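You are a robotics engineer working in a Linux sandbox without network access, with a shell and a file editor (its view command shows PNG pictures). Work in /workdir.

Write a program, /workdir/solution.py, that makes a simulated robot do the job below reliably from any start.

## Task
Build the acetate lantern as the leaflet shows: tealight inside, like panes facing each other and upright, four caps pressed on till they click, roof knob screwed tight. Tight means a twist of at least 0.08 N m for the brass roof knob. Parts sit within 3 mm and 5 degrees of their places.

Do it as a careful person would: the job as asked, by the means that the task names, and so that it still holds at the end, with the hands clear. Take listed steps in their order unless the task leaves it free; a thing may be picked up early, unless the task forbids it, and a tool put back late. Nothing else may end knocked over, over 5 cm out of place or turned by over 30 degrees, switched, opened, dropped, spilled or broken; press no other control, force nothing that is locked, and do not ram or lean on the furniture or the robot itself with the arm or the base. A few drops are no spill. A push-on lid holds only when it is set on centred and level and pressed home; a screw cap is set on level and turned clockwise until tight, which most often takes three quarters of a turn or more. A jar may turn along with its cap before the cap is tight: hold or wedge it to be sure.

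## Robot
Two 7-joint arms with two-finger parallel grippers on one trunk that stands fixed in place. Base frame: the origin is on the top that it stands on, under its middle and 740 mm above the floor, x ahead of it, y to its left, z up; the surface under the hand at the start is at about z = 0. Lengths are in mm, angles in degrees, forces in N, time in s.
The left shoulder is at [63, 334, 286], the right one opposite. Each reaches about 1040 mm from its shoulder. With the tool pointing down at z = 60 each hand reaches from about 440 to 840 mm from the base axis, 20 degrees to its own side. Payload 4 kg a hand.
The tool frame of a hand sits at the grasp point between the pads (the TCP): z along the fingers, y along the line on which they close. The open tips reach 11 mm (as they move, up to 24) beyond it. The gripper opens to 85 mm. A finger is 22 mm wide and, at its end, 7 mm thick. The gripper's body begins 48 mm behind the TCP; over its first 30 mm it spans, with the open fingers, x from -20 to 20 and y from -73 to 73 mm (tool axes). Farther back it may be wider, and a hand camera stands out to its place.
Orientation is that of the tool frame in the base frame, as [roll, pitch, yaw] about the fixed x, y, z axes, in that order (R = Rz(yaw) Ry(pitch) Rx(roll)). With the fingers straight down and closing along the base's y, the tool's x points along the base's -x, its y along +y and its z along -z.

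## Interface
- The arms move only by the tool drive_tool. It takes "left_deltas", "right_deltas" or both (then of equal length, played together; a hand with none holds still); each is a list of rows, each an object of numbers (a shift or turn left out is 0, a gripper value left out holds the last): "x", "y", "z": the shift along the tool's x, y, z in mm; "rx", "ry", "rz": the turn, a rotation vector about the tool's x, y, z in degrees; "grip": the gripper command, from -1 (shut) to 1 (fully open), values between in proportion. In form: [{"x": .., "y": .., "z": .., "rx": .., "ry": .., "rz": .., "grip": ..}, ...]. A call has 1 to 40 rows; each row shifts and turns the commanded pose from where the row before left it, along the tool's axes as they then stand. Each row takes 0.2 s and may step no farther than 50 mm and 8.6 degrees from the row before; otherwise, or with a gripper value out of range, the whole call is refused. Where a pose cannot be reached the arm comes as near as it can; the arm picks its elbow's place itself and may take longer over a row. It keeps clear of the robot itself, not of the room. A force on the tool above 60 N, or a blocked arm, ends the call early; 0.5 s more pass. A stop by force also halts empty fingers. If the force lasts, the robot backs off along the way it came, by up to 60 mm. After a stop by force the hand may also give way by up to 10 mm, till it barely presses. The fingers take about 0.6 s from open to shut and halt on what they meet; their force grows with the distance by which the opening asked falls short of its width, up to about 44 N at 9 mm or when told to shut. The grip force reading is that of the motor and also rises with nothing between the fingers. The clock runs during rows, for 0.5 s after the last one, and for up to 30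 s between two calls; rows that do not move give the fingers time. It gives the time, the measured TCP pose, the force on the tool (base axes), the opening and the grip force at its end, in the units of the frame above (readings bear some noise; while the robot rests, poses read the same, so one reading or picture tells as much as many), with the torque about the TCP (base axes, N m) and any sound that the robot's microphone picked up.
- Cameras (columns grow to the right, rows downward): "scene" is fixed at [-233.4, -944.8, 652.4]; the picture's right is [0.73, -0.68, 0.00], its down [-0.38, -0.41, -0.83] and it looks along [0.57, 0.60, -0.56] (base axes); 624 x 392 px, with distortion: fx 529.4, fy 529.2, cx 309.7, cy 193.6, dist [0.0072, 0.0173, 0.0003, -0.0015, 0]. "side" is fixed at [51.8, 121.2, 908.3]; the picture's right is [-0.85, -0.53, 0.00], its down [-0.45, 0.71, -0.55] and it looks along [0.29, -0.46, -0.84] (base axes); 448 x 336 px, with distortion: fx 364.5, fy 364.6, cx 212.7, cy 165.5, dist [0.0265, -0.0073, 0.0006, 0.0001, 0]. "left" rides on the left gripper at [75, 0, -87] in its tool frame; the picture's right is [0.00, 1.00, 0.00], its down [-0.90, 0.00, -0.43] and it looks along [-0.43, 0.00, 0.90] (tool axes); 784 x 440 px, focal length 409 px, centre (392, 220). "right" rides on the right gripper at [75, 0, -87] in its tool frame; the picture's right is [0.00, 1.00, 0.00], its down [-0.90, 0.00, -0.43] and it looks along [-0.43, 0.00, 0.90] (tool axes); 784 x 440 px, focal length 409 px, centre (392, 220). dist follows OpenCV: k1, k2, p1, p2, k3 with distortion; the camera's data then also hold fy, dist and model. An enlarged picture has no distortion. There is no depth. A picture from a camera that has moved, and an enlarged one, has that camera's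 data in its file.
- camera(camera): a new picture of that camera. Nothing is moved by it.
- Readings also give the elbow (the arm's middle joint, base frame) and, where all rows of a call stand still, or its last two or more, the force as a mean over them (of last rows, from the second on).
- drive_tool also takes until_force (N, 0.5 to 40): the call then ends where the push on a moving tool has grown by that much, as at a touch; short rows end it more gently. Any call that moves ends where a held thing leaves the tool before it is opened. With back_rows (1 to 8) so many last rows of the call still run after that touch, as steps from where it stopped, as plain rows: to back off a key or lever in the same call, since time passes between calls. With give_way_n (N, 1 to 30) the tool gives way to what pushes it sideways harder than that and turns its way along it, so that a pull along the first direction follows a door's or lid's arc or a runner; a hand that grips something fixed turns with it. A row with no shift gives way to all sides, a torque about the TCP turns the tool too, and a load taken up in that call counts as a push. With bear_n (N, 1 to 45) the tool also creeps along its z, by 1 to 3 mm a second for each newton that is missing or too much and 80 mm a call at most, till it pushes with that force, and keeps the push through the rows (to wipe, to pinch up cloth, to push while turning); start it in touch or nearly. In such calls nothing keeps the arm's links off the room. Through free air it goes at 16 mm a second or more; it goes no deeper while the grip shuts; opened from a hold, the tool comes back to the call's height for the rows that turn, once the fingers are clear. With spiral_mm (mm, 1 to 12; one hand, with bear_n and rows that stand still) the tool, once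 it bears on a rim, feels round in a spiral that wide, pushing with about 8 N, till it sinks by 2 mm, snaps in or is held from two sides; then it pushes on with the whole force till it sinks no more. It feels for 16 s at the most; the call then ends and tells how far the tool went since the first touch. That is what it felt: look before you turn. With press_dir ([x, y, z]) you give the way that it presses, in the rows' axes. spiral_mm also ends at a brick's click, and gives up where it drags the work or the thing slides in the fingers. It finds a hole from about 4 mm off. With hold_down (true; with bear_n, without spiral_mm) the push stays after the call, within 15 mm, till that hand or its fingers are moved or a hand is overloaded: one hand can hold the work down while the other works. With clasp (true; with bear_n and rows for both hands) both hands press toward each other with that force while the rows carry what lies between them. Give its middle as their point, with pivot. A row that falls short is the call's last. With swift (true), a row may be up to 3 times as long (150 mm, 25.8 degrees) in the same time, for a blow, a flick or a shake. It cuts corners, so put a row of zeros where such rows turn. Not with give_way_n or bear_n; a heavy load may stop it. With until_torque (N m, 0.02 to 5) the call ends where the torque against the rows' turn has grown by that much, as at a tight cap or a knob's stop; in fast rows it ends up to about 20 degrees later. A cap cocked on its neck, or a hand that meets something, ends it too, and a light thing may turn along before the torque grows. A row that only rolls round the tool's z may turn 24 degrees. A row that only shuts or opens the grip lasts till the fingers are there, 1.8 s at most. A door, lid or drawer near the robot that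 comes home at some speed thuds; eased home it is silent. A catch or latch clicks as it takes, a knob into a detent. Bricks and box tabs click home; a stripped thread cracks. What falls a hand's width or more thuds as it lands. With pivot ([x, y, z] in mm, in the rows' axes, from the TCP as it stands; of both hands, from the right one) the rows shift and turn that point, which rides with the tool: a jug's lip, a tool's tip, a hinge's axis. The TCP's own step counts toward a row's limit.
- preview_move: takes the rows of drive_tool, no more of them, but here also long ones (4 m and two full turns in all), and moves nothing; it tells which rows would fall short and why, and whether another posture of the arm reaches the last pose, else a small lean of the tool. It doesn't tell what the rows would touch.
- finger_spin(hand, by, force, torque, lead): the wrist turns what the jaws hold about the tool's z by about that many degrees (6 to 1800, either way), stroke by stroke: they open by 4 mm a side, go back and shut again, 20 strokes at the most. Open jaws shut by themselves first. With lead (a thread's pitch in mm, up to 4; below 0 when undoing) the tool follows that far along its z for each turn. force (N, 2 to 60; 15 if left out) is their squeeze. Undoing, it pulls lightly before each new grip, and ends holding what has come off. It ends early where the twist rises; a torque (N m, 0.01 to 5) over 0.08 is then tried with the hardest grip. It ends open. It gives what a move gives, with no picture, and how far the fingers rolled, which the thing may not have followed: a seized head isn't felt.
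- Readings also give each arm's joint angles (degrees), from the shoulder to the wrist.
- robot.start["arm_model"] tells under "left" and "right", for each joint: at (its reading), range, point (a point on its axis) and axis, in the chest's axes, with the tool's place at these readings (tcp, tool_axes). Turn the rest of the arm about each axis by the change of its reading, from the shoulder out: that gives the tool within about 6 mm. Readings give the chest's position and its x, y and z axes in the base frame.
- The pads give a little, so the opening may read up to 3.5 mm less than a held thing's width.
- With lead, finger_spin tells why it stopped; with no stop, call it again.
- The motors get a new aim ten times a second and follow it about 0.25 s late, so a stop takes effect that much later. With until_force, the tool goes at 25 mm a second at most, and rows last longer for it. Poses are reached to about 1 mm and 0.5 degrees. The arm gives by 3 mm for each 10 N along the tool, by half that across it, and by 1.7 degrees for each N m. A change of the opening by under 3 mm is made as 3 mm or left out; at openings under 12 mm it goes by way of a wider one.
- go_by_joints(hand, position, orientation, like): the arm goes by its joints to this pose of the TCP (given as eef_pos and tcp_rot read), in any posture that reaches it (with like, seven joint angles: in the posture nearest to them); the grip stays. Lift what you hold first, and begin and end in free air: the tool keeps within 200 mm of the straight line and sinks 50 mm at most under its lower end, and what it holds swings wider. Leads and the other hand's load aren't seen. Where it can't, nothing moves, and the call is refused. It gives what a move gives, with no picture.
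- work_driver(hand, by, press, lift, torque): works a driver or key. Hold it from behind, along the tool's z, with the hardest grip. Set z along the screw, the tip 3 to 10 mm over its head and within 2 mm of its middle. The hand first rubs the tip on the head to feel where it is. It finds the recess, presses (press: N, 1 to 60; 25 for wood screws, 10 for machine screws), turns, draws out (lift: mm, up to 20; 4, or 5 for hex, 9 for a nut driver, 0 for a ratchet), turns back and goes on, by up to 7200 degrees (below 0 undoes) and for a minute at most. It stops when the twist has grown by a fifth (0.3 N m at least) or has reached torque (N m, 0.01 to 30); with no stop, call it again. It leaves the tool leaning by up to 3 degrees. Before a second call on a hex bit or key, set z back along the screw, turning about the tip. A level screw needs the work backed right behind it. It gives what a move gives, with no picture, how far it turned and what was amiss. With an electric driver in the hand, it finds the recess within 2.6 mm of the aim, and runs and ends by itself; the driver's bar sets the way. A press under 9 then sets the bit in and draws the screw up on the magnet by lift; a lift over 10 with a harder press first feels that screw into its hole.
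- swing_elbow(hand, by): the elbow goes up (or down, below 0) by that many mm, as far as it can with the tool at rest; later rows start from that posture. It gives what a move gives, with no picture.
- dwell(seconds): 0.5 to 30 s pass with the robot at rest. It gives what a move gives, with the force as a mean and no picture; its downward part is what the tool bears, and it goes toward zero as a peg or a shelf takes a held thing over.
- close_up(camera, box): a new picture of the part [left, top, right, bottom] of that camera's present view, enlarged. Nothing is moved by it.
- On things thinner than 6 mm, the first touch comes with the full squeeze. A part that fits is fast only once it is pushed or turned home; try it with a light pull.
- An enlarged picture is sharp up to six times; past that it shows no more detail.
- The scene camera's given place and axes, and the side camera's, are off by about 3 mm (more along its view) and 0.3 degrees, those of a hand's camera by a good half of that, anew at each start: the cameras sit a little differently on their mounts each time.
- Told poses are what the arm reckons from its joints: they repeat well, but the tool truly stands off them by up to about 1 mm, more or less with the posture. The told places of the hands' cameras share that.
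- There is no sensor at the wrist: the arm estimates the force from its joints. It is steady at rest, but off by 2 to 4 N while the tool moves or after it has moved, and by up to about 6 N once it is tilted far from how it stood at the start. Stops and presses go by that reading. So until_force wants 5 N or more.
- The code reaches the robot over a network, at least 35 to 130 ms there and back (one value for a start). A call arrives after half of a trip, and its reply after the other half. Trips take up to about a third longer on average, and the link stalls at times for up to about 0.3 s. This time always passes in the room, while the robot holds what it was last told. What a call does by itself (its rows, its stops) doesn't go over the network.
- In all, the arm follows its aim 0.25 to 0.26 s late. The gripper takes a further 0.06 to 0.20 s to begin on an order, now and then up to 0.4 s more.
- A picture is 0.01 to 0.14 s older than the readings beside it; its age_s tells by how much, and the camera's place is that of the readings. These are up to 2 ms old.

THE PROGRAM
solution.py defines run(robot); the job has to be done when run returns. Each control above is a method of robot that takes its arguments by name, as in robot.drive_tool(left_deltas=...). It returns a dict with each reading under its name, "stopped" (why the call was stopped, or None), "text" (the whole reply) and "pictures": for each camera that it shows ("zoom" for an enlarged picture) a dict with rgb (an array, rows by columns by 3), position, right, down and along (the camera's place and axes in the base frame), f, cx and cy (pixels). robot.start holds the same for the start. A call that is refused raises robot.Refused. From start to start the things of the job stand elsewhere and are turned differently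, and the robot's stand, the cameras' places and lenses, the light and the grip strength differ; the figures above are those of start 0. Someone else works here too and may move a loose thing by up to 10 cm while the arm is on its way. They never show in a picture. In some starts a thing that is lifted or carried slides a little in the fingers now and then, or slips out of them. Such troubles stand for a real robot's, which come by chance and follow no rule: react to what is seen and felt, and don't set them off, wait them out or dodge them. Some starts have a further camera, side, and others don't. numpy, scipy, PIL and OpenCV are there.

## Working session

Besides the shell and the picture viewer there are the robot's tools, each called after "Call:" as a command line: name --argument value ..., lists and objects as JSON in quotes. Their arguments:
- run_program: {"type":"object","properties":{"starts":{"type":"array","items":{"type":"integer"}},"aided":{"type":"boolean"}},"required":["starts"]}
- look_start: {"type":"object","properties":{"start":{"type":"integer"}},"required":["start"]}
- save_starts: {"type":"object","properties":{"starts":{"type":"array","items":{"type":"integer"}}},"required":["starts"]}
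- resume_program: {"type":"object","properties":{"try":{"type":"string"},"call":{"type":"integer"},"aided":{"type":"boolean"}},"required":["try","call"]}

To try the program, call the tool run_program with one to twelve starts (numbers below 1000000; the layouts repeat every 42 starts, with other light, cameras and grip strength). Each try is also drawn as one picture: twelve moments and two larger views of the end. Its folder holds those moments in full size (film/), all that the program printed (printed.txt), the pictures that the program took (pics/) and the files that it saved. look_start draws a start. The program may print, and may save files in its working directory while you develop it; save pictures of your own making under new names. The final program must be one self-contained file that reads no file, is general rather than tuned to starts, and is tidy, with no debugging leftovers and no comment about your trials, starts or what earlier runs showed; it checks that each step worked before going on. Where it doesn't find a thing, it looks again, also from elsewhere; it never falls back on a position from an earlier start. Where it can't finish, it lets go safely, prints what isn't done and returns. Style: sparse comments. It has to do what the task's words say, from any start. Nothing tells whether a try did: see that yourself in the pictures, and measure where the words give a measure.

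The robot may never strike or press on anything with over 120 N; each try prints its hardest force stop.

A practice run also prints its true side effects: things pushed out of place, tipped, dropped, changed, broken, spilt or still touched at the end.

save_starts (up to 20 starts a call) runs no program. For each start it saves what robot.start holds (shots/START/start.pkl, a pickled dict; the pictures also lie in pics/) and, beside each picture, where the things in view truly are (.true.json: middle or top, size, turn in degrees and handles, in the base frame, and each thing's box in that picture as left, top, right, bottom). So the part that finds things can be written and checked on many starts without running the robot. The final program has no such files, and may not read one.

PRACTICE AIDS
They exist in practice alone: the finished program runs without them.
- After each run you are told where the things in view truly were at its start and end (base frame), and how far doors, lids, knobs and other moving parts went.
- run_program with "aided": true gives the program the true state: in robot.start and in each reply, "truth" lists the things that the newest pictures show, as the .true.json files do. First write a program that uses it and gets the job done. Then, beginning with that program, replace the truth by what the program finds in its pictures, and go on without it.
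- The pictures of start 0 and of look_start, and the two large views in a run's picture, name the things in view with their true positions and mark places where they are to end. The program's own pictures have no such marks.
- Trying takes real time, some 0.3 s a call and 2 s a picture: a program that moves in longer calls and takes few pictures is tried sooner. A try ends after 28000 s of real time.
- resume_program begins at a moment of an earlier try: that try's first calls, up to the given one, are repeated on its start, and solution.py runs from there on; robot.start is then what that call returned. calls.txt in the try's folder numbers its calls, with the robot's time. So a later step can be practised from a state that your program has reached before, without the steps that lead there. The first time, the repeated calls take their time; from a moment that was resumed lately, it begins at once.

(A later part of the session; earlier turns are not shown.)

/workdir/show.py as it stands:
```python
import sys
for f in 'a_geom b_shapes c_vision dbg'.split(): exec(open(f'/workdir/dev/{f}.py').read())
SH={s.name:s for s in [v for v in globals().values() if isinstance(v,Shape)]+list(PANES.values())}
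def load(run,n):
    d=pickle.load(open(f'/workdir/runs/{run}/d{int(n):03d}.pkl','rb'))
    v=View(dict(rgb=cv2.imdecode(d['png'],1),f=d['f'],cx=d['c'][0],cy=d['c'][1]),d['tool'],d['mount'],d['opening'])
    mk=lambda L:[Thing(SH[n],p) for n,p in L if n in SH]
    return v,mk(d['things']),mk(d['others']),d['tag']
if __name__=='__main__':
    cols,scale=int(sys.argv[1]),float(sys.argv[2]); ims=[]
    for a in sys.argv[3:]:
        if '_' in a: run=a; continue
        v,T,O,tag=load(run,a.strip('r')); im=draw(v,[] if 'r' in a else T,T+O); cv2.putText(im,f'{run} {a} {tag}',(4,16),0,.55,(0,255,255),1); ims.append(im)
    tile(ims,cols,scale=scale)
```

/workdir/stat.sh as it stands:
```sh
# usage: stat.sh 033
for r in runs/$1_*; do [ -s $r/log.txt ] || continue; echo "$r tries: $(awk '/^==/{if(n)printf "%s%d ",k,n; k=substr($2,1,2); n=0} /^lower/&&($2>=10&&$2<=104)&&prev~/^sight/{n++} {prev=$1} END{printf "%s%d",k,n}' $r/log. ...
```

Call:
run_program --starts '[137,140,144,152,157,158,127,128,150,159,161,162]'

```text
start 137: the program ran to its end; ended at 961 s after 492 calls; force stops 0; side effects: none; picture: runs/035_start137/film.png
truly, at the start (base frame, mm): lantern base middle [276.0, -406.0, 17.0], turned 43.0 degrees; lantern post middle [186.0, -269.0, 72.0], turned -83.0 degrees; lantern post middle [232.0, -263.0, 72.0], turned -83.0 degrees; lantern post middle [278.0, -257.0, 72.0], turned -83.0 degrees; lantern post middle [323.0, -251.0, 72.0], turned -83.0 degrees; battery tealight middle [430.0, -243.0, 18.0], turned -100.0 degrees; green lantern pane middle [257.0, -605.0, 55.0], turned -111.0 degrees; green lantern pane middle [167.0, -571.0, 55.0], turned -111.0 degrees; red lantern pane middle [212.0, -588.0, 55.0], turned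 -111.0 degrees; red lantern pane middle [302.0, -622.0, 55.0], turned -111.0 degrees; lantern top frame middle [464.0, -415.0, 5.0], turned -87.0 degrees; copper lantern roof middle [403.0, -153.0, 31.0], turned 112.0 degrees; gold post cap middle [533.0, -677.0, 9.0], turned -49.0 degrees; gold post cap middle [463.0, -601.0, 9.0], turned 61.0 degrees; gold post cap middle [253.0, -777.0, 9.0], turned -130.0 degrees; gold post cap middle [426.0, -540.0, 9.0], turned -45.0 degrees
truly, at the end (base frame, mm): lantern base middle [276.0, -406.0, 17.0], turned 43.0 degrees; lantern post middle [279.0, -338.0, 80.0], turned -47.0 degrees; lantern post middle [208.0, -404.0, 80.0], turned -137.0 degrees; lantern post middle [274.0, -474.0, 80.0], turned -137.0 degrees; lantern post middle [344.0, -409.0, 80.0], turned -137.0 degrees; battery tealight middle [277.0, -407.0, 44.0], turned 162.0 degrees; green lantern pane middle [309.0, -442.0, 76.0], turned 43.0 degrees; green lantern pane middle [243.0, -371.0, 76.0], turned 43.0 degrees; red lantern pane middle [241.0, -439.0, 76.0], turned -47.0 degrees; red lantern pane middle [312.0, -374.0, 76.0], turned -47.0 degrees; lantern top frame middle [276.0, -407.0, 133.0], turned -137.0 degrees; copper lantern roof middle [276.0, -408.0, 162.0], turned 43.0 degrees; gold post cap middle [344.0, -409.0, 147.0], turned 7.0 degrees; gold post cap middle [274.0, -474.0, 147.0], turned 93.0 degrees; gold post cap middle [279.0, -338.0, 147.0], turned -124.0 degrees; gold post cap middle [208.0, -404.0, 147.0], turned -120.0 degrees
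The lantern is built.

start 140: the program ran to its end; ended at 1070 s after 559 calls; force stops 0; side effects: none; picture: runs/035_start140/film.png
truly, at the start (base frame, mm): lantern base middle [270.0, -381.0, 17.0], turned 92.0 degrees; lantern post middle [169.0, -258.0, 72.0], turned -70.0 degrees; lantern post middle [212.0, -242.0, 72.0], turned -70.0 degrees; lantern post middle [255.0, -227.0, 72.0], turned -70.0 degrees; lantern post middle [298.0, -211.0, 72.0], turned -70.0 degrees; battery tealight middle [117.0, -455.0, 18.0], turned -158.0 degrees; green lantern pane middle [389.0, -578.0, 55.0], turned -91.0 degrees; green lantern pane middle [293.0, -576.0, 55.0], turned -91.0 degrees; red lantern pane middle [341.0, -577.0, 55.0], turned -91.0 degrees; red lantern pane middle [437.0, -579.0, 55.0], turned -91.0 degrees; lantern top frame middle [460.0, -406.0, 5.0], turned -90.0 degrees; copper lantern roof middle [412.0, -160.0, 31.0], turned -134.0 degrees; gold post cap middle [79.0, -651.0, 9.0], turned 50.0 degrees; gold post cap middle [241.0, -563.0, 9.0], turned 167.0 degrees; gold post cap middle [382.0, -718.0, 9.0], turned 134.0 degrees; gold post cap middle [311.0, -709.0, 9.0], turned -11.0 degrees
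truly, at the end (base frame, mm): lantern base middle [270.0, -381.0, 17.0], turned 92.0 degrees; lantern post middle [224.0, -431.0, 80.0], turned 2.0 degrees; lantern post middle [220.0, -335.0, 80.0], turned 2.0 degrees; lantern post middle [316.0, -331.0, 80.0], turned -88.0 degrees; lantern post middle [320.0, -427.0, 80.0], turned -88.0 degrees; battery tealight middle [271.0, -381.0, 44.0], turned -115.0 degrees; green lantern pane middle [269.0, -333.0, 76.0], turned 1.0 degrees; green lantern pane middle [271.0, -429.0, 76.0], turned 1.0 degrees; red lantern pane middle [318.0, -379.0, 76.0], turned -89.0 degrees; red lantern pane middle [222.0, -382.0, 76.0], turned 91.0 degrees; lantern top frame middle [270.0, -381.0, 133.0], turned 1.0 degrees; copper lantern roof middle [270.0, -380.0, 162.0], turned -179.0 degrees; gold post cap middle [224.0, -431.0, 147.0], turned 71.0 degrees; gold post cap middle [220.0, -335.0, 147.0], turned -96.0 degrees; gold post cap middle [320.0, -427.0, 147.0], turned 179.0 degrees; gold post cap middle [316.0, -331.0, 147.0], turned 54.0 degrees
Trouble: the fingers missed the cap.
The lantern is built.

start 144: the program ran to its end; ended at 996 s after 516 calls; force stops 0; side effects: none; picture: runs/035_start144/film.png
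truly, at the start (base frame, mm): lantern base middle [266.0, -403.0, 17.0], turned -150.0 degrees; lantern post middle [233.0, -264.0, 72.0], turned -91.0 degrees; lantern post middle [279.0, -264.0, 72.0], turned -91.0 degrees; lantern post middle [325.0, -265.0, 72.0], turned -91.0 degrees; lantern post middle [371.0, -265.0, 72.0], turned -91.0 degrees; battery tealight middle [145.0, -209.0, 18.0], turned 43.0 degrees; green lantern pane middle [238.0, -581.0, 55.0], turned -100.0 degrees; green lantern pane middle [144.0, -564.0, 55.0], turned -100.0 degrees; red lantern pane middle [191.0, -573.0, 55.0], turned -100.0 degrees; red lantern pane middle [285.0, -589.0, 55.0], turned -100.0 degrees; lantern top frame middle [504.0, -152.0, 5.0], turned -175.0 degrees; copper lantern roof middle [329.0, -89.0, 31.0], turned -96.0 degrees; gold post cap middle [372.0, -664.0, 9.0], turned 74.0 degrees; gold post cap middle [390.0, -702.0, 9.0], turned -134.0 degrees; gold post cap middle [364.0, -563.0, 9.0], turned 40.0 degrees; gold post cap middle [220.0, -737.0, 9.0], turned 62.0 degrees
truly, at the end (base frame, mm): lantern base middle [266.0, -403.0, 17.0], turned -150.0 degrees; lantern post middle [249.0, -468.0, 80.0], turned -150.0 degrees; lantern post middle [284.0, -337.0, 80.0], turned -150.0 degrees; lantern post middle [332.0, -420.0, 80.0], turned -150.0 degrees; lantern post middle [201.0, -385.0, 80.0], turned 120.0 degrees; battery tealight middle [266.0, -402.0, 44.0], turned 152.0 degrees; green lantern pane middle [290.0, -445.0, 76.0], turned 29.0 degrees; green lantern pane middle [243.0, -361.0, 76.0], turned 29.0 degrees; red lantern pane middle [224.0, -426.0, 76.0], turned -61.0 degrees; red lantern pane middle [308.0, -379.0, 76.0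], turned -61.0 degrees; lantern top frame middle [266.0, -403.0, 133.0], turned 119.0 degrees; copper lantern roof middle [267.0, -403.0, 162.0], turned 119.0 degrees; gold post cap middle [332.0, -420.0, 147.0], turned 82.0 degrees; gold post cap middle [249.0, -468.0, 147.0], turned -128.0 degrees; gold post cap middle [284.0, -337.0, 147.0], turned 65.0 degrees; gold post cap middle [201.0, -385.0, 147.0], turned 30.0 degrees
The lantern is built.

start 152: the program ran to its end; ended at 1030 s after 547 calls; force stops 0; side effects: none; picture: runs/035_start152/film.png
truly, at the start (base frame, mm): lantern base middle [240.0, -382.0, 17.0], turned -87.0 degrees; lantern post middle [122.0, -231.0, 72.0], turned -100.0 degrees; lantern post middle [168.0, -239.0, 72.0], turned -100.0 degrees; lantern post middle [213.0, -247.0, 72.0], turned -100.0 degrees; lantern post middle [258.0, -254.0, 72.0], turned -100.0 degrees; battery tealight middle [494.0, -243.0, 18.0], turned -94.0 degrees; green lantern pane middle [367.0, -541.0, 55.0], turned -90.0 degrees; green lantern pane middle [271.0, -541.0, 55.0], turned -90.0 degrees; red lantern pane middle [319.0, -541.0, 55.0], turned -90.0 degrees; red lantern pane middle [415.0, -541.0, 55.0], turned -90.0 degrees; lantern top frame middle [470.0, -365.0, 5.0], turned -90.0 degrees; copper lantern roof middle [206.0, -40.0, 31.0], turned 46.0 degrees; gold post cap middle [487.0, -637.0, 9.0], turned -1.0 degrees; gold post cap middle [264.0, -776.0, 9.0], turned 105.0 degrees; gold post cap middle [394.0, -737.0, 9.0], turned 54.0 degrees; gold post cap middle [213.0, -559.0, 9.0], turned 31.0 degrees
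truly, at the end (base frame, mm): lantern base middle [240.0, -382.0, 17.0], turned -87.0 degrees; lantern post middle [189.0, -337.0, 80.0], turned -177.0 degrees; lantern post middle [285.0, -332.0, 80.0], turned 3.0 degrees; lantern post middle [290.0, -428.0, 80.0], turned -87.0 degrees; lantern post middle [194.0, -433.0, 80.0], turned -87.0 degrees; battery tealight middle [240.0, -383.0, 44.0], turned -111.0 degrees; green lantern pane middle [242.0, -430.0, 76.0], turned 3.0 degrees; green lantern pane middle [238.0, -334.0, 76.0], turned 3.0 degrees; red lantern pane middle [288.0, -380.0, 76.0], turned -87.0 degrees; red lantern pane middle [192.0, -384.0, 76.0], turned 93.0 degrees; lantern top frame middle [240.0, -382.0, 133.0], turned 2.0 degrees; copper lantern roof middle [240.0, -382.0, 162.0], turned 2.0 degrees; gold post cap middle [285.0, -332.0, 147.0], turned 98.0 degrees; gold post cap middle [290.0, -428.0, 147.0], turned 143.0 degrees; gold post cap middle [194.0, -433.0, 147.0], turned 143.0 degrees; gold post cap middle [189.0, -337.0, 147.0], turned 132.0 degrees
Trouble: the fingers missed the roof.
The lantern is built.

start 157: the program ran to its end; ended at 179 s after 83 calls; force stops 0; side effects: none; picture: runs/035_start157/film.png
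truly, at the start (base frame, mm): lantern base middle [305.0, -415.0, 17.0], turned -90.0 degrees; lantern post middle [195.0, -258.0, 72.0], turned -92.0 degrees; lantern post middle [241.0, -260.0, 72.0], turned -92.0 degrees; lantern post middle [287.0, -262.0, 72.0], turned -92.0 degrees; lantern post middle [333.0, -263.0, 72.0], turned -92.0 degrees; battery tealight middle [186.0, -366.0, 18.0], turned 28.0 degrees; green lantern pane middle [320.0, -626.0, 55.0], turned -88.0 degrees; green lantern pane middle [224.0, -628.0, 55.0], turned -88.0 degrees; red lantern pane middle [272.0, -627.0, 55.0], turned -88.0 degrees; red lantern pane middle [368.0, -624.0, 55.0], turned -88.0 degrees; lantern top frame middle [458.0, -377.0, 5.0], turned 83.0 degrees; copper lantern roof middle [245.0, -78.0, 31.0], turned 128.0 degrees; gold post cap middle [169.0, -686.0, 9.0], turned -34.0 degrees; gold post cap middle [277.0, -760.0, 9.0], turned 30.0 degrees; gold post cap middle [430.0, -696.0, 9.0], turned 63.0 degrees; gold post cap middle [477.0, -593.0, 9.0], turned -109.0 degrees
truly, at the end (base frame, mm): lantern base middle [305.0, -415.0, 17.0], turned -90.0 degrees; lantern post middle [195.0, -258.0, 72.0], turned -92.0 degrees; lantern post middle [241.0, -260.0, 72.0], turned -92.0 degrees; lantern post middle [287.0, -262.0, 72.0], turned -92.0 degrees; lantern post middle [333.0, -263.0, 72.0], turned -92.0 degrees; battery tealight middle [131.0, -308.0, 18.0], turned 22.0 degrees; green lantern pane middle [320.0, -626.0, 55.0], turned -88.0 degrees; green lantern pane middle [224.0, -628.0, 55.0], turned -88.0 degrees; red lantern pane middle [272.0, -627.0, 55.0], turned -88.0 degrees; red lantern pane middle [368.0, -624.0, 55.0], turned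 -88.0 degrees; lantern top frame middle [458.0, -377.0, 5.0], turned 83.0 degrees; copper lantern roof middle [245.0, -78.0, 31.0], turned 128.0 degrees; gold post cap middle [169.0, -686.0, 9.0], turned -34.0 degrees; gold post cap middle [277.0, -760.0, 9.0], turned 30.0 degrees; gold post cap middle [430.0, -696.0, 9.0], turned 63.0 degrees; gold post cap middle [477.0, -593.0, 9.0], turned -109.0 degrees
Trouble: the fingers missed the tealight.
Trouble: the tealight is out of reach.
Not done: tealight, post 1, post 2, post 3, post 4, pane 1, pane 3, pane 2, pane 4, top frame, cap 1, cap 2, cap 3, cap 4, roof, knob.

start 158: the program ran to its end; ended at 959 s after 606 calls; force stops 0; side effects: none; picture: runs/035_start158/film.png
truly, at the start (base frame, mm): lantern base middle [309.0, -402.0, 17.0], turned -83.0 degrees; lantern post middle [186.0, -274.0, 72.0], turned -86.0 degrees; lantern post middle [232.0, -271.0, 72.0], turned -86.0 degrees; lantern post middle [278.0, -268.0, 72.0], turned -86.0 degrees; lantern post middle [323.0, -265.0, 72.0], turned -86.0 degrees; battery tealight middle [410.0, -282.0, 18.0], turned -67.0 degrees; green lantern pane middle [375.0, -591.0, 55.0], turned -70.0 degrees; green lantern pane middle [284.0, -624.0, 55.0], turned -70.0 degrees; red lantern pane middle [329.0, -608.0, 55.0], turned -70.0 degrees; red lantern pane middle [420.0, -575.0, 55.0], turned -70.0 degrees; lantern top frame middle [470.0, -415.0, 5.0], turned -90.0 degrees; copper lantern roof middle [344.0, -124.0, 31.0], turned -85.0 degrees; gold post cap middle [114.0, -732.0, 9.0], turned 55.0 degrees; gold post cap middle [124.0, -420.0, 9.0], turned -72.0 degrees; gold post cap middle [209.0, -563.0, 9.0], turned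 38.0 degrees; gold post cap middle [229.0, -758.0, 9.0], turned -40.0 degrees
truly, at the end (base frame, mm): lantern base middle [309.0, -402.0, 17.0], turned -83.0 degrees; lantern post middle [256.0, -361.0, 80.0], turned -84.0 degrees; lantern post middle [267.0, -456.0, 80.0], turned -82.0 degrees; lantern post middle [362.0, -444.0, 80.0], turned -83.0 degrees; lantern post middle [350.0, -349.0, 80.0], turned -82.0 degrees; battery tealight middle [308.0, -403.0, 44.0], turned -79.0 degrees; green lantern pane middle [315.0, -450.0, 76.0], turned 7.0 degrees; green lantern pane middle [303.0, -355.0, 76.0], turned 7.0 degrees; red lantern pane middle [261.0, -408.0, 76.0], turned -84.0 degrees; red lantern pane middle [356.0, -397.0, 76.0], turned -83.0 degrees; lantern top frame middle [308.0, -402.0, 133.0], turned 7.0 degrees; copper lantern roof middle [308.0, -403.0, 162.0], turned -83.0 degrees; gold post cap middle [350.0, -349.0, 147.0], turned 146.0 degrees; gold post cap middle [256.0, -361.0, 147.0], turned -10.0 degrees; gold post cap middle [267.0, -456.0, 147.0], turned 72.0 degrees; gold post cap middle [362.0, -444.0, 147.0], turned 8.0 degrees
Trouble: the post slipped out of the left hand.
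Trouble: the knob is not where it was.
Trouble: the knob is not where it was.
Trouble: the knob is not where it was.
Trouble: the knob is not where it was.
Not done: knob.

start 127: the program ran to its end; ended at 1072 s after 563 calls; force stops 0; side effects: none; picture: runs/035_start127/film.png
truly, at the start (base frame, mm): lantern base middle [274.0, 7.0, 17.0], turned -85.0 degrees; lantern post middle [173.0, 156.0, 72.0], turned -80.0 degrees; lantern post middle [219.0, 164.0, 72.0], turned -80.0 degrees; lantern post middle [264.0, 172.0, 72.0], turned -80.0 degrees; lantern post middle [309.0, 180.0, 72.0], turned -80.0 degrees; battery tealight middle [471.0, 306.0, 18.0], turned 13.0 degrees; green lantern pane middle [353.0, -215.0, 55.0], turned -67.0 degrees; green lantern pane middle [264.0, -252.0, 55.0], turned -67.0 degrees; red lantern pane middle [309.0, -233.0, 55.0], turned -67.0 degrees; red lantern pane middle [397.0, -196.0, 55.0], turned -67.0 degrees; lantern top frame middle [443.0, -2.0, 5.0], turned -89.0 degrees; copper lantern roof middle [443.0, 200.0, 31.0], turned 118.0 degrees; gold post cap middle [506.0, -191.0, 9.0], turned 129.0 degrees; gold post cap middle [405.0, -367.0, 9.0], turned -121.0 degrees; gold post cap middle [322.0, -391.0, 9.0], turned -39.0 degrees; gold post cap middle [292.0, -107.0, 9.0], turned 132.0 degrees
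truly, at the end (base frame, mm): lantern base middle [274.0, 7.0, 17.0], turned -85.0 degrees; lantern post middle [231.0, -45.0, 80.0], turned 5.0 degrees; lantern post middle [326.0, -37.0, 80.0], turned -85.0 degrees; lantern post middle [222.0, 51.0, 80.0], turned 5.0 degrees; lantern post middle [318.0, 59.0, 80.0], turned -85.0 degrees; battery tealight middle [274.0, 7.0, 44.0], turned -42.0 degrees; green lantern pane middle [270.0, 55.0, 76.0], turned 5.0 degrees; green lantern pane middle [278.0, -41.0, 76.0], turned 5.0 degrees; red lantern pane middle [322.0, 12.0, 76.0], turned -85.0 degrees; red lantern pane middle [226.0, 3.0, 76.0], turned -85.0 degrees; lantern top frame middle [274.0, 7.0, 133.0], turned -85.0 degrees; copper lantern roof middle [274.0, 8.0, 162.0], turned 95.0 degrees; gold post cap middle [318.0, 59.0, 147.0], turned 45.0 degrees; gold post cap middle [326.0, -37.0, 147.0], turned -65.0 degrees; gold post cap middle [222.0, 51.0, 147.0], turned 88.0 degrees; gold post cap middle [231.0, -45.0, 147.0], turned 148.0 degrees
Trouble: the fingers missed the cap.
The lantern is built.

start 128: the program ran to its end; ended at 966 s after 507 calls; force stops 0; side effects: none; picture: runs/035_start128/film.png
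truly, at the start (base frame, mm): lantern base middle [222.0, 88.0, 17.0], turned -60.0 degrees; lantern post middle [328.0, 234.0, 72.0], turned -90.0 degrees; lantern post middle [374.0, 233.0, 72.0], turned -90.0 degrees; lantern post middle [420.0, 233.0, 72.0], turned -90.0 degrees; lantern post middle [466.0, 233.0, 72.0], turned -90.0 degrees; battery tealight middle [201.0, 383.0, 18.0], turned 110.0 degrees; green lantern pane middle [440.0, -74.0, 55.0], turned -89.0 degrees; green lantern pane middle [344.0, -76.0, 55.0], turned -89.0 degrees; red lantern pane middle [392.0, -75.0, 55.0], turned -89.0 degrees; red lantern pane middle [488.0, -73.0, 55.0], turned -89.0 degrees; lantern top frame middle [461.0, 107.0, 5.0], turned -92.0 degrees; copper lantern roof middle [335.0, 380.0, 31.0], turned -118.0 degrees; gold post cap middle [274.0, -117.0, 9.0], turned 145.0 degrees; gold post cap middle [188.0, -170.0, 9.0], turned 112.0 degrees; gold post cap middle [80.0, -63.0, 9.0], turned -93.0 degrees; gold post cap middle [358.0, 30.0, 9.0], turned 144.0 degrees
truly, at the end (base frame, mm): lantern base middle [222.0, 88.0, 17.0], turned -60.0 degrees; lantern post middle [156.0, 107.0, 80.0], turned -61.0 degrees; lantern post middle [240.0, 154.0, 80.0], turned 30.0 degrees; lantern post middle [203.0, 23.0, 80.0], turned -150.0 degrees; lantern post middle [287.0, 70.0, 80.0], turned -150.0 degrees; battery tealight middle [222.0, 89.0, 44.0], turned -20.0 degrees; green lantern pane middle [199.0, 130.0, 76.0], turned -151.0 degrees; green lantern pane middle [245.0, 46.0, 76.0], turned 29.0 degrees; red lantern pane middle [264.0, 111.0, 76.0], turned -61.0 degrees; red lantern pane middle [180.0, 65.0, 76.0], turned -61.0 degrees; lantern top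 frame middle [222.0, 88.0, 133.0], turned -152.0 degrees; copper lantern roof middle [222.0, 89.0, 162.0], turned -152.0 degrees; gold post cap middle [156.0, 107.0, 147.0], turned -122.0 degrees; gold post cap middle [287.0, 70.0, 147.0], turned 148.0 degrees; gold post cap middle [203.0, 23.0, 147.0], turned -91.0 degrees; gold post cap middle [240.0, 154.0, 147.0], turned -171.0 degrees
The lantern is built.

start 150: the program ran to its end; ended at 913 s after 486 calls; force stops 0; side effects: none; picture: runs/035_start150/film.png
truly, at the start (base frame, mm): lantern base middle [293.0, -415.0, 17.0], turned -101.0 degrees; lantern post middle [149.0, -239.0, 72.0], turned -110.0 degrees; lantern post middle [192.0, -255.0, 72.0], turned -110.0 degrees; lantern post middle [235.0, -271.0, 72.0], turned -110.0 degrees; lantern post middle [278.0, -287.0, 72.0], turned -110.0 degrees; battery tealight middle [169.0, -70.0, 18.0], turned -132.0 degrees; green lantern pane middle [321.0, -565.0, 55.0], turned -87.0 degrees; green lantern pane middle [225.0, -570.0, 55.0], turned -87.0 degrees; red lantern pane middle [273.0, -568.0, 55.0], turned -87.0 degrees; red lantern pane middle [369.0, -563.0, 55.0], turned -87.0 degrees; lantern top frame middle [455.0, -406.0, 5.0], turned -92.0 degrees; copper lantern roof middle [368.0, -73.0, 31.0], turned 144.0 degrees; gold post cap middle [342.0, -752.0, 9.0], turned 3.0 degrees; gold post cap middle [209.0, -764.0, 9.0], turned 26.0 degrees; gold post cap middle [165.0, -563.0, 9.0], turned -13.0 degrees; gold post cap middle [332.0, -649.0, 9.0], turned -31.0 degrees
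truly, at the end (base frame, mm): lantern base middle [293.0, -415.0, 17.0], turned -101.0 degrees; lantern post middle [255.0, -358.0, 80.0], turned -101.0 degrees; lantern post middle [236.0, -452.0, 80.0], turned -101.0 degrees; lantern post middle [349.0, -377.0, 80.0], turned -102.0 degrees; lantern post middle [330.0, -471.0, 80.0], turned -101.0 degrees; battery tealight middle [292.0, -415.0, 44.0], turned 147.0 degrees; green lantern pane middle [339.0, -425.0, 76.0], turned -102.0 degrees; green lantern pane middle [245.0, -405.0, 76.0], turned -102.0 degrees; red lantern pane middle [283.0, -462.0, 76.0], turned -12.0 degrees; red lantern pane middle [302.0, -367.0, 76.0], turned -12.0 degrees; lantern top frame middle [293.0, -415.0, 133.0], turned -102.0 degrees; copper lantern roof middle [292.0, -415.0, 162.0], turned 78.0 degrees; gold post cap middle [330.0, -471.0, 147.0], turned 46.0 degrees; gold post cap middle [349.0, -377.0, 147.0], turned 90.0 degrees; gold post cap middle [255.0, -358.0, 147.0], turned 66.0 degrees; gold post cap middle [236.0, -452.0, 147.0], turned 7.0 degrees
The lantern is built.

start 159: the program ran to its end; ended at 337 s after 217 calls; force stops 0; side effects: none; picture: runs/035_start159/film.png
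truly, at the start (base frame, mm): lantern base middle [229.0, -418.0, 17.0], turned -108.0 degrees; lantern post middle [205.0, -281.0, 72.0], turned -79.0 degrees; lantern post middle [251.0, -272.0, 72.0], turned -79.0 degrees; lantern post middle [296.0, -263.0, 72.0], turned -79.0 degrees; lantern post middle [341.0, -255.0, 72.0], turned -79.0 degrees; battery tealight middle [495.0, -201.0, 18.0], turned 54.0 degrees; green lantern pane middle [311.0, -623.0, 55.0], turned -93.0 degrees; green lantern pane middle [215.0, -618.0, 55.0], turned -93.0 degrees; red lantern pane middle [263.0, -621.0, 55.0], turned -93.0 degrees; red lantern pane middle [359.0, -626.0, 55.0], turned -93.0 degrees; lantern top frame middle [431.0, -408.0, 5.0], turned -86.0 degrees; copper lantern roof middle [227.0, -79.0, 31.0], turned -30.0 degrees; gold post cap middle [317.0, -709.0, 9.0], turned -48.0 degrees; gold post cap middle [510.0, -693.0, 9.0], turned -172.0 degrees; gold post cap middle [113.0, -530.0, 9.0], turned -22.0 degrees; gold post cap middle [476.0, -524.0, 9.0], turned 82.0 degrees
truly, at the end (base frame, mm): lantern base middle [229.0, -418.0, 17.0], turned -108.0 degrees; lantern post middle [198.0, -358.0, 80.0], turned -18.0 degrees; lantern post middle [169.0, -449.0, 80.0], turned -107.0 degrees; lantern post middle [290.0, -386.0, 80.0], turned -108.0 degrees; lantern post middle [261.0, -478.0, 80.0], turned -108.0 degrees; battery tealight middle [229.0, -418.0, 44.0], turned -13.0 degrees; green lantern pane middle [311.0, -623.0, 55.0], turned -93.0 degrees; green lantern pane middle [276.0, -432.0, 76.0], turned -108.0 degrees; red lantern pane middle [263.0, -621.0, 55.0], turned -93.0 degrees; red lantern pane middle [359.0, -626.0, 55.0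], turned -93.0 degrees; lantern top frame middle [431.0, -408.0, 5.0], turned -86.0 degrees; copper lantern roof middle [227.0, -79.0, 31.0], turned -30.0 degrees; gold post cap middle [317.0, -709.0, 9.0], turned -48.0 degrees; gold post cap middle [510.0, -693.0, 9.0], turned -172.0 degrees; gold post cap middle [113.0, -530.0, 9.0], turned -22.0 degrees; gold post cap middle [476.0, -524.0, 9.0], turned 82.0 degrees
Trouble: the green pane is out of reach.
Not done: pane 1, pane 2, pane 4, top frame, cap 1, cap 2, cap 3, cap 4, roof, knob.

start 161: the program ran to its end; ended at 974 s after 491 calls; force stops 0; side effects: none; picture: runs/035_start161/film.png
truly, at the start (base frame, mm): lantern base middle [244.0, 6.0, 17.0], turned 93.0 degrees; lantern post middle [262.0, 119.0, 72.0], turned -75.0 degrees; lantern post middle [306.0, 131.0, 72.0], turned -75.0 degrees; lantern post middle [350.0, 143.0, 72.0], turned -75.0 degrees; lantern post middle [395.0, 155.0, 72.0], turned -75.0 degrees; battery tealight middle [472.0, 205.0, 18.0], turned 113.0 degrees; green lantern pane middle [341.0, -223.0, 55.0], turned -105.0 degrees; green lantern pane middle [248.0, -198.0, 55.0], turned -105.0 degrees; red lantern pane middle [295.0, -210.0, 55.0], turned -105.0 degrees; red lantern pane middle [388.0, -235.0, 55.0], turned -105.0 degrees; lantern top frame middle [468.0, 2.0, 5.0], turned -89.0 degrees; copper lantern roof middle [482.0, 330.0, 31.0], turned 41.0 degrees; gold post cap middle [439.0, -102.0, 9.0], turned -148.0 degrees; gold post cap middle [230.0, -351.0, 9.0], turned 63.0 degrees; gold post cap middle [94.0, -245.0, 9.0], turned 149.0 degrees; gold post cap middle [484.0, -140.0, 9.0], turned -33.0 degrees
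truly, at the end (base frame, mm): lantern base middle [244.0, 6.0, 17.0], turned 92.0 degrees; lantern post middle [194.0, 52.0, 80.0], turned 3.0 degrees; lantern post middle [290.0, 55.0, 80.0], turned -87.0 degrees; lantern post middle [198.0, -44.0, 80.0], turned -178.0 degrees; lantern post middle [294.0, -41.0, 80.0], turned 3.0 degrees; battery tealight middle [245.0, 5.0, 44.0], turned 95.0 degrees; green lantern pane middle [243.0, 53.0, 76.0], turned -178.0 degrees; green lantern pane middle [246.0, -43.0, 76.0], turned 2.0 degrees; red lantern pane middle [293.0, 8.0, 76.0], turned -88.0 degrees; red lantern pane middle [196.0, 4.0, 76.0], turned -88.0 degrees; lantern top frame middle [244.0, 6.0, 133.0], turned -88.0 degrees; copper lantern roof middle [245.0, 6.0, 162.0], turned -89.0 degrees; gold post cap middle [198.0, -44.0, 147.0], turned 172.0 degrees; gold post cap middle [290.0, 55.0, 147.0], turned -174.0 degrees; gold post cap middle [194.0, 52.0, 147.0], turned 91.0 degrees; gold post cap middle [294.0, -41.0, 147.0], turned -48.0 degrees
The lantern is built.

start 162: the program ran to its end; ended at 989 s after 494 calls; force stops 0; side effects: none; picture: runs/035_start162/film.png
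truly, at the start (base frame, mm): lantern base middle [185.0, 0.0, 17.0], turned -112.0 degrees; lantern post middle [241.0, 130.0, 72.0], turned -90.0 degrees; lantern post middle [287.0, 130.0, 72.0], turned -90.0 degrees; lantern post middle [333.0, 130.0, 72.0], turned -90.0 degrees; lantern post middle [379.0, 130.0, 72.0], turned -90.0 degrees; battery tealight middle [497.0, 156.0, 18.0], turned -73.0 degrees; green lantern pane middle [351.0, -219.0, 55.0], turned -95.0 degrees; green lantern pane middle [255.0, -210.0, 55.0], turned -95.0 degrees; red lantern pane middle [303.0, -215.0, 55.0], turned -95.0 degrees; red lantern pane middle [399.0, -224.0, 55.0], turned -95.0 degrees; lantern top frame middle [389.0, -22.0, 5.0], turned 113.0 degrees; copper lantern roof middle [404.0, 293.0, 31.0], turned -11.0 degrees; gold post cap middle [485.0, -200.0, 9.0], turned -94.0 degrees; gold post cap middle [201.0, -235.0, 9.0], turned 41.0 degrees; gold post cap middle [140.0, -320.0, 9.0], turned 91.0 degrees; gold post cap middle [170.0, -119.0, 9.0], turned 20.0 degrees
truly, at the end (base frame, mm): lantern base middle [185.0, 0.0, 17.0], turned -112.0 degrees; lantern post middle [248.0, 26.0, 80.0], turned -112.0 degrees; lantern post middle [159.0, 62.0, 80.0], turned -23.0 degrees; lantern post middle [122.0, -26.0, 80.0], turned -22.0 degrees; lantern post middle [211.0, -63.0, 80.0], turned 158.0 degrees; battery tealight middle [186.0, 0.0, 44.0], turned -165.0 degrees; green lantern pane middle [140.0, 18.0, 76.0], turned -113.0 degrees; green lantern pane middle [229.0, -19.0, 76.0], turned -113.0 degrees; red lantern pane middle [166.0, -45.0, 76.0], turned -23.0 degrees; red lantern pane middle [203.0, 44.0, 76.0], turned -22.0 degrees; lantern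 top frame middle [185.0, 0.0, 133.0], turned 67.0 degrees; copper lantern roof middle [185.0, 0.0, 162.0], turned -114.0 degrees; gold post cap middle [159.0, 62.0, 147.0], turned -90.0 degrees; gold post cap middle [211.0, -63.0, 147.0], turned 3.0 degrees; gold post cap middle [248.0, 26.0, 147.0], turned -63.0 degrees; gold post cap middle [122.0, -26.0, 147.0], turned 32.0 degrees
The lantern is built.
```

```bash
cd /workdir; sh stat.sh 035; for s in 157 159; do echo "-- $s"; grep -v "^   cand\|^   lantern" runs/035_start$s/log.txt | grep "^==\|TROUBLE\|STOCK\|take\|grip\|places\|SHORT\|detour" | cut -c1-220; done; echo; grep -v "^   lantern" runs/035_start158/log.txt | sed -n '/== knob/,$p' | grep -v "cand \(pane\|post\|green\|red\)" | cut -c1-200 | head -70
```

```text
runs/035_start127 tries: te1 po1 po2 po2 po1 to1 ca1 ca1 ca1 ca1 ro1 kn1 thumbs 2 END [] asked for 2.00 2 t 1065.30
runs/035_start128 tries: te1 po1 po1 po1 po2 to2 ca1 ca1 ca1 ca1 ro1 kn1 thumbs 0 END [] asked for 2.00 2 t 956.40
runs/035_start137 tries: te1 po1 po1 po3 po1 to1 ca1 ca1 ca1 ca1 ro1 kn1 thumbs 0 END [] asked for 2.00 2 t 956.60
runs/035_start140 tries: te1 po1 po1 po1 po1 to1 ca1 ca2 ca2 ca2 ro1 kn1 thumbs 0 END [] asked for 2.00 2 t 1065.60
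runs/035_start144 tries: te1 po1 po1 po2 po1 to1 ca1 ca1 ca1 ca1 ro1 kn1 thumbs 0 END [] asked for 2.00 2 t 990.90
runs/035_start150 tries: te1 po1 po1 po1 po2 to1 ca1 ca1 ca1 ca1 ro1 kn1 thumbs 0 END [] asked for 2.00 2 t 908.70
runs/035_start152 tries: te1 po1 po1 po1 po1 to4 ca1 ca1 ca1 ca1 ro1 kn1 thumbs 0 END [] asked for 3.00 2 t 1025.20
runs/035_start157 tries: te0 thumbs 0 END ['tealight', 'post 1', 'post 2', 'post 3', 'post 4', 'pane 1', 'pane 3', 'pane 2', 'pane 4', 'top frame', 'cap 1', 'cap 2', 'cap 3', 'cap 4', 'roof', 'knob'] 
runs/035_start158 tries: te1 po2 po1 po1 to1 ca1 ca1 ca1 ca2 ro1 kn0 thumbs 0 END ['knob'] 
runs/035_start159 tries: te1 po1 po1 po2 po1 pa0 thumbs 0 END ['pane 1', 'pane 2', 'pane 4', 'top frame', 'cap 1', 'cap 2', 'cap 3', 'cap 4', 'roof', 'knob'] 
runs/035_start161 tries: te1 po1 po1 po2 po1 to1 ca2 ca1 ca1 ca1 ro1 kn1 thumbs 0 END [] asked for 2.00 2 t 964.50
runs/035_start162 tries: te1 po1 po1 po1 po2 to1 ca1 ca1 ca1 ca1 ro1 kn1 thumbs 0 END [] asked for 2.00 2 t 981.40
-- 157
STOCK missing [] []
== tealight left -22 11.80 [0.00 0.00 1.00] t 36.40
  1 take tealight 0.98 0.84 [0.22 -1.02 -1.01 -0.00 0.00 -0.00] [1.23]
grip 0.00 err [-0.01 -0.46 0.30 0.26 0.30 0.09] [-0.80 -1.00 1.00] t 102.50
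TROUBLE the fingers missed the tealight
STOCK missing [] []
   places [inf -45.00 0.04 0.00 inf -45.00 0.04 25.00 inf -25.00 0.02 0.00 inf -25.00 0.02 25.00 inf 0.00 0.00 0.00 inf -21.64 12.52 0.00 inf -38.95 22.53 0.00 inf -21.64 12.52 25.00]
TROUBLE the tealight is out of reach
-- 159
STOCK missing [] []
== tealight left -22 9.30 [0.00 0.00 1.00] t 35.00
  1 take tealight 1.00 0.78 [-0.46 -1.02 -0.97 0.00 -0.00 0.00] [1.23]
grip 36.80 err [-0.13 0.06 -0.18 -0.00 -0.10 0.00] [0.20 0.30 0.80] t 100.50
== post 1 left -22 11.30 [0.00 0.00 1.00] t 125.00
  9 take post 0.86 0.67 [1.18 1.46 -0.19 0.00 0.00 -1.65] [1.06]
grip 17.90 err [-0.57 0.27 -0.77 0.34 0.10 0.14] [-0.80 0.20 1.40] t 140.30
== post 4 right 22 8.50 [0.00 0.00 1.00] t 81.50
  17 take post 0.99 0.87 [-0.83 -0.92 -0.68 0.00 0.00 -0.34] [1.25]
grip 17.90 err [0.50 0.27 0.12 0.08 -0.20 -0.31] [0.50 -0.50 3.50] t 188.80
== post 2 right 30 10.60 [0.00 0.00 1.00] t 210.40
  25 take post 0.98 0.89 [0.21 -1.34 -0.51 0.00 0.00 0.36] [1.24]
grip 17.90 err [0.42 -0.68 0.46 -0.03 -0.00 -0.05] [-0.40 0.10 1.80] t 222.10
== post 3 right 15 7.10 [0.00 0.00 1.00] t 251.70
  35 take post 0.95 0.93 [-0.86 -1.24 -0.40 -0.00 0.00 0.68] [1.23]
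grip 17.90 err [-0.54 0.54 -0.10 0.28 -0.30 -0.08] [-1.20 -0.90 2.40] t 264.10
== pane 3 right 15 11.20 [0.00 0.00 1.00] t 286.30
  44 take green pane 0.98 0.95 [0.19 2.56 -0.99 2.54 -0.01 0.44] [1.26 1.26 1.25 1.24 1.07]
grip 2.10 err [-0.12 0.02 0.14 0.19 -0.00 -0.02] [-0.70 1.10 4.40] t 302.80
TROUBLE the green pane is out of reach

== knob right 46 11.90 [0.00 0.00 1.00] t 748.50
  136 take knob 0.00 0.00 [0.00 0.00 0.00 0.00 0.00 -0.00] [0.00 0.00 -0.05 -0.05 -0.05]
TROUBLE the knob is not where it was
state 756.80
   cand knob [177.81 -403.15 0.00 -0.00 -0.00 0.00] [0.89 0.93] 0.74 False
   cand knob [409.35 141.66 -0.00 0.00 -0.00 -0.00] [0.68 0.64] 0.68 False
   cand knob [409.35 141.65 -0.00 0.00 -0.00 -0.00] [0.67 0.64] 0.67 False
   cand knob [232.83 379.72 -0.00 0.00 0.00 -0.00] [0.65 0.45] 0.65 False
   cand knob [409.15 199.61 -0.00 0.00 0.00 0.00] [0.60 0.63] 0.60 False
STOCK missing [] []
state 797.70
== knob right 46 18.90 [0.00 0.00 1.00] t 797.70
  137 take knob 0.00 0.00 [0.00 -0.00 0.00 0.00 0.00 0.00] [0.00 0.00 -0.05 -0.05 -0.05]
TROUBLE the knob is not where it was
state 820.60
   cand knob [409.25 141.70 -0.00 0.00 -0.00 -0.00] [0.71 0.63] 0.71 False
   cand knob [409.24 141.70 -0.00 0.00 -0.00 -0.00] [0.71 0.63] 0.71 True
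   cand knob [232.89 379.56 -0.00 0.00 0.00 -0.00] [0.67 0.45] 0.67 False
   cand knob [408.87 200.06 -0.00 0.00 -0.00 0.00] [0.65 0.64] 0.65 False
   cand knob [178.42 -403.17 0.00 -0.00 0.00 0.00] [0.87 0.94] 0.57 False
STOCK missing [] []
state 861.20
== knob right 0 5.40 [0.00 0.00 1.00] t 861.20
  138 take knob 0.52 0.90 [2.71 2.60 0.81 0.00 -0.00 0.00] [0.79 0.79 0.58 0.58 0.56]
TROUBLE the knob is not where it was
state 878.90
   cand knob [232.71 379.08 0.00 -0.00 0.00 -0.00] [0.65 0.43] 0.65 False
   cand knob [178.04 -402.82 0.00 -0.00 0.00 0.00] [0.91 0.92] 0.61 False
   cand knob [409.67 201.22 -0.00 0.00 -0.00 0.00] [0.58 0.67] 0.58 False
   cand knob [409.41 141.84 -0.00 0.00 -0.00 -0.00] [0.70 0.65] 0.55 False
   cand knob [409.43 141.84 -0.00 0.00 -0.00 -0.00] [0.68 0.65] 0.53 False
STOCK missing [] []
state 926.70
== knob left 38 13.80 [0.00 0.00 1.00] t 911.50
  139 take knob 0.00 0.00 [0.00 0.00 0.00 0.00 0.00 0.00] [0.00 0.00 -0.05 -0.05 -0.05]
TROUBLE the knob is not where it was
state 951.30
END ['knob']
```

```bash
cd /workdir; python3 show.py 2 0.9 035_start158 136 138 r138 139; cp /tmp/m.png /tmp/a.png; grep "^==" runs/035_start158/log.txt; ls runs/035_start157/film runs/035_start159/film | head -40
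```

```text
== tealight right 15 7.80 [0.00 0.00 1.00] t 48.10
== post 3 right 22 10.40 [0.00 0.00 1.00] t 113.70
== post 2 left -15 9.00 [0.00 0.00 1.00] t 32.80
== post 4 right 15 7.80 [0.00 0.00 1.00] t 228.80
== post 1 right 15 6.70 [0.00 0.00 1.00] t 282.90
== pane 1 right 8 7.40 [0.00 0.00 1.00] t 320.00
== pane 3 right 8 6.30 [0.00 0.00 1.00] t 368.20
== pane 2 right 22 10.60 [0.00 0.00 1.00] t 416.90
== pane 4 right 0 6.20 [0.00 0.00 1.00] t 463.10
== top frame right 0 7.00 [0.00 0.00 1.00] t 507.40
== cap 3 right 22 8.70 [0.00 0.00 1.00] t 555.00
== cap 1 right 15 7.20 [0.00 0.00 1.00] t 594.20
== cap 4 right 8 6.40 [0.00 0.00 1.00] t 634.00
== cap 2 right 30 19.50 [0.00 0.00 1.00] t 671.40
== roof right 15 6.00 [0.00 0.00 1.00] t 711.20
== knob right 46 11.90 [0.00 0.00 1.00] t 748.50
== knob right 46 18.90 [0.00 0.00 1.00] t 797.70
== knob right 0 5.40 [0.00 0.00 1.00] t 861.20
== knob left 38 13.80 [0.00 0.00 1.00] t 911.50
runs/035_start157/film:
00_0s.png
01_18s.png
02_24s.png
03_36s.png
04_49s.png
05_80s.png
06_98s.png
07_104s.png
08_118s.png
09_132s.png
10_139s.png
11_179s.png

runs/035_start159/film:
00_0s.png
01_22s.png
02_41s.png
03_89s.png
04_108s.png
05_130s.png
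06_147s.png
07_175s.png
08_208s.png
09_247s.png
10_291s.png
11_337s.png
```

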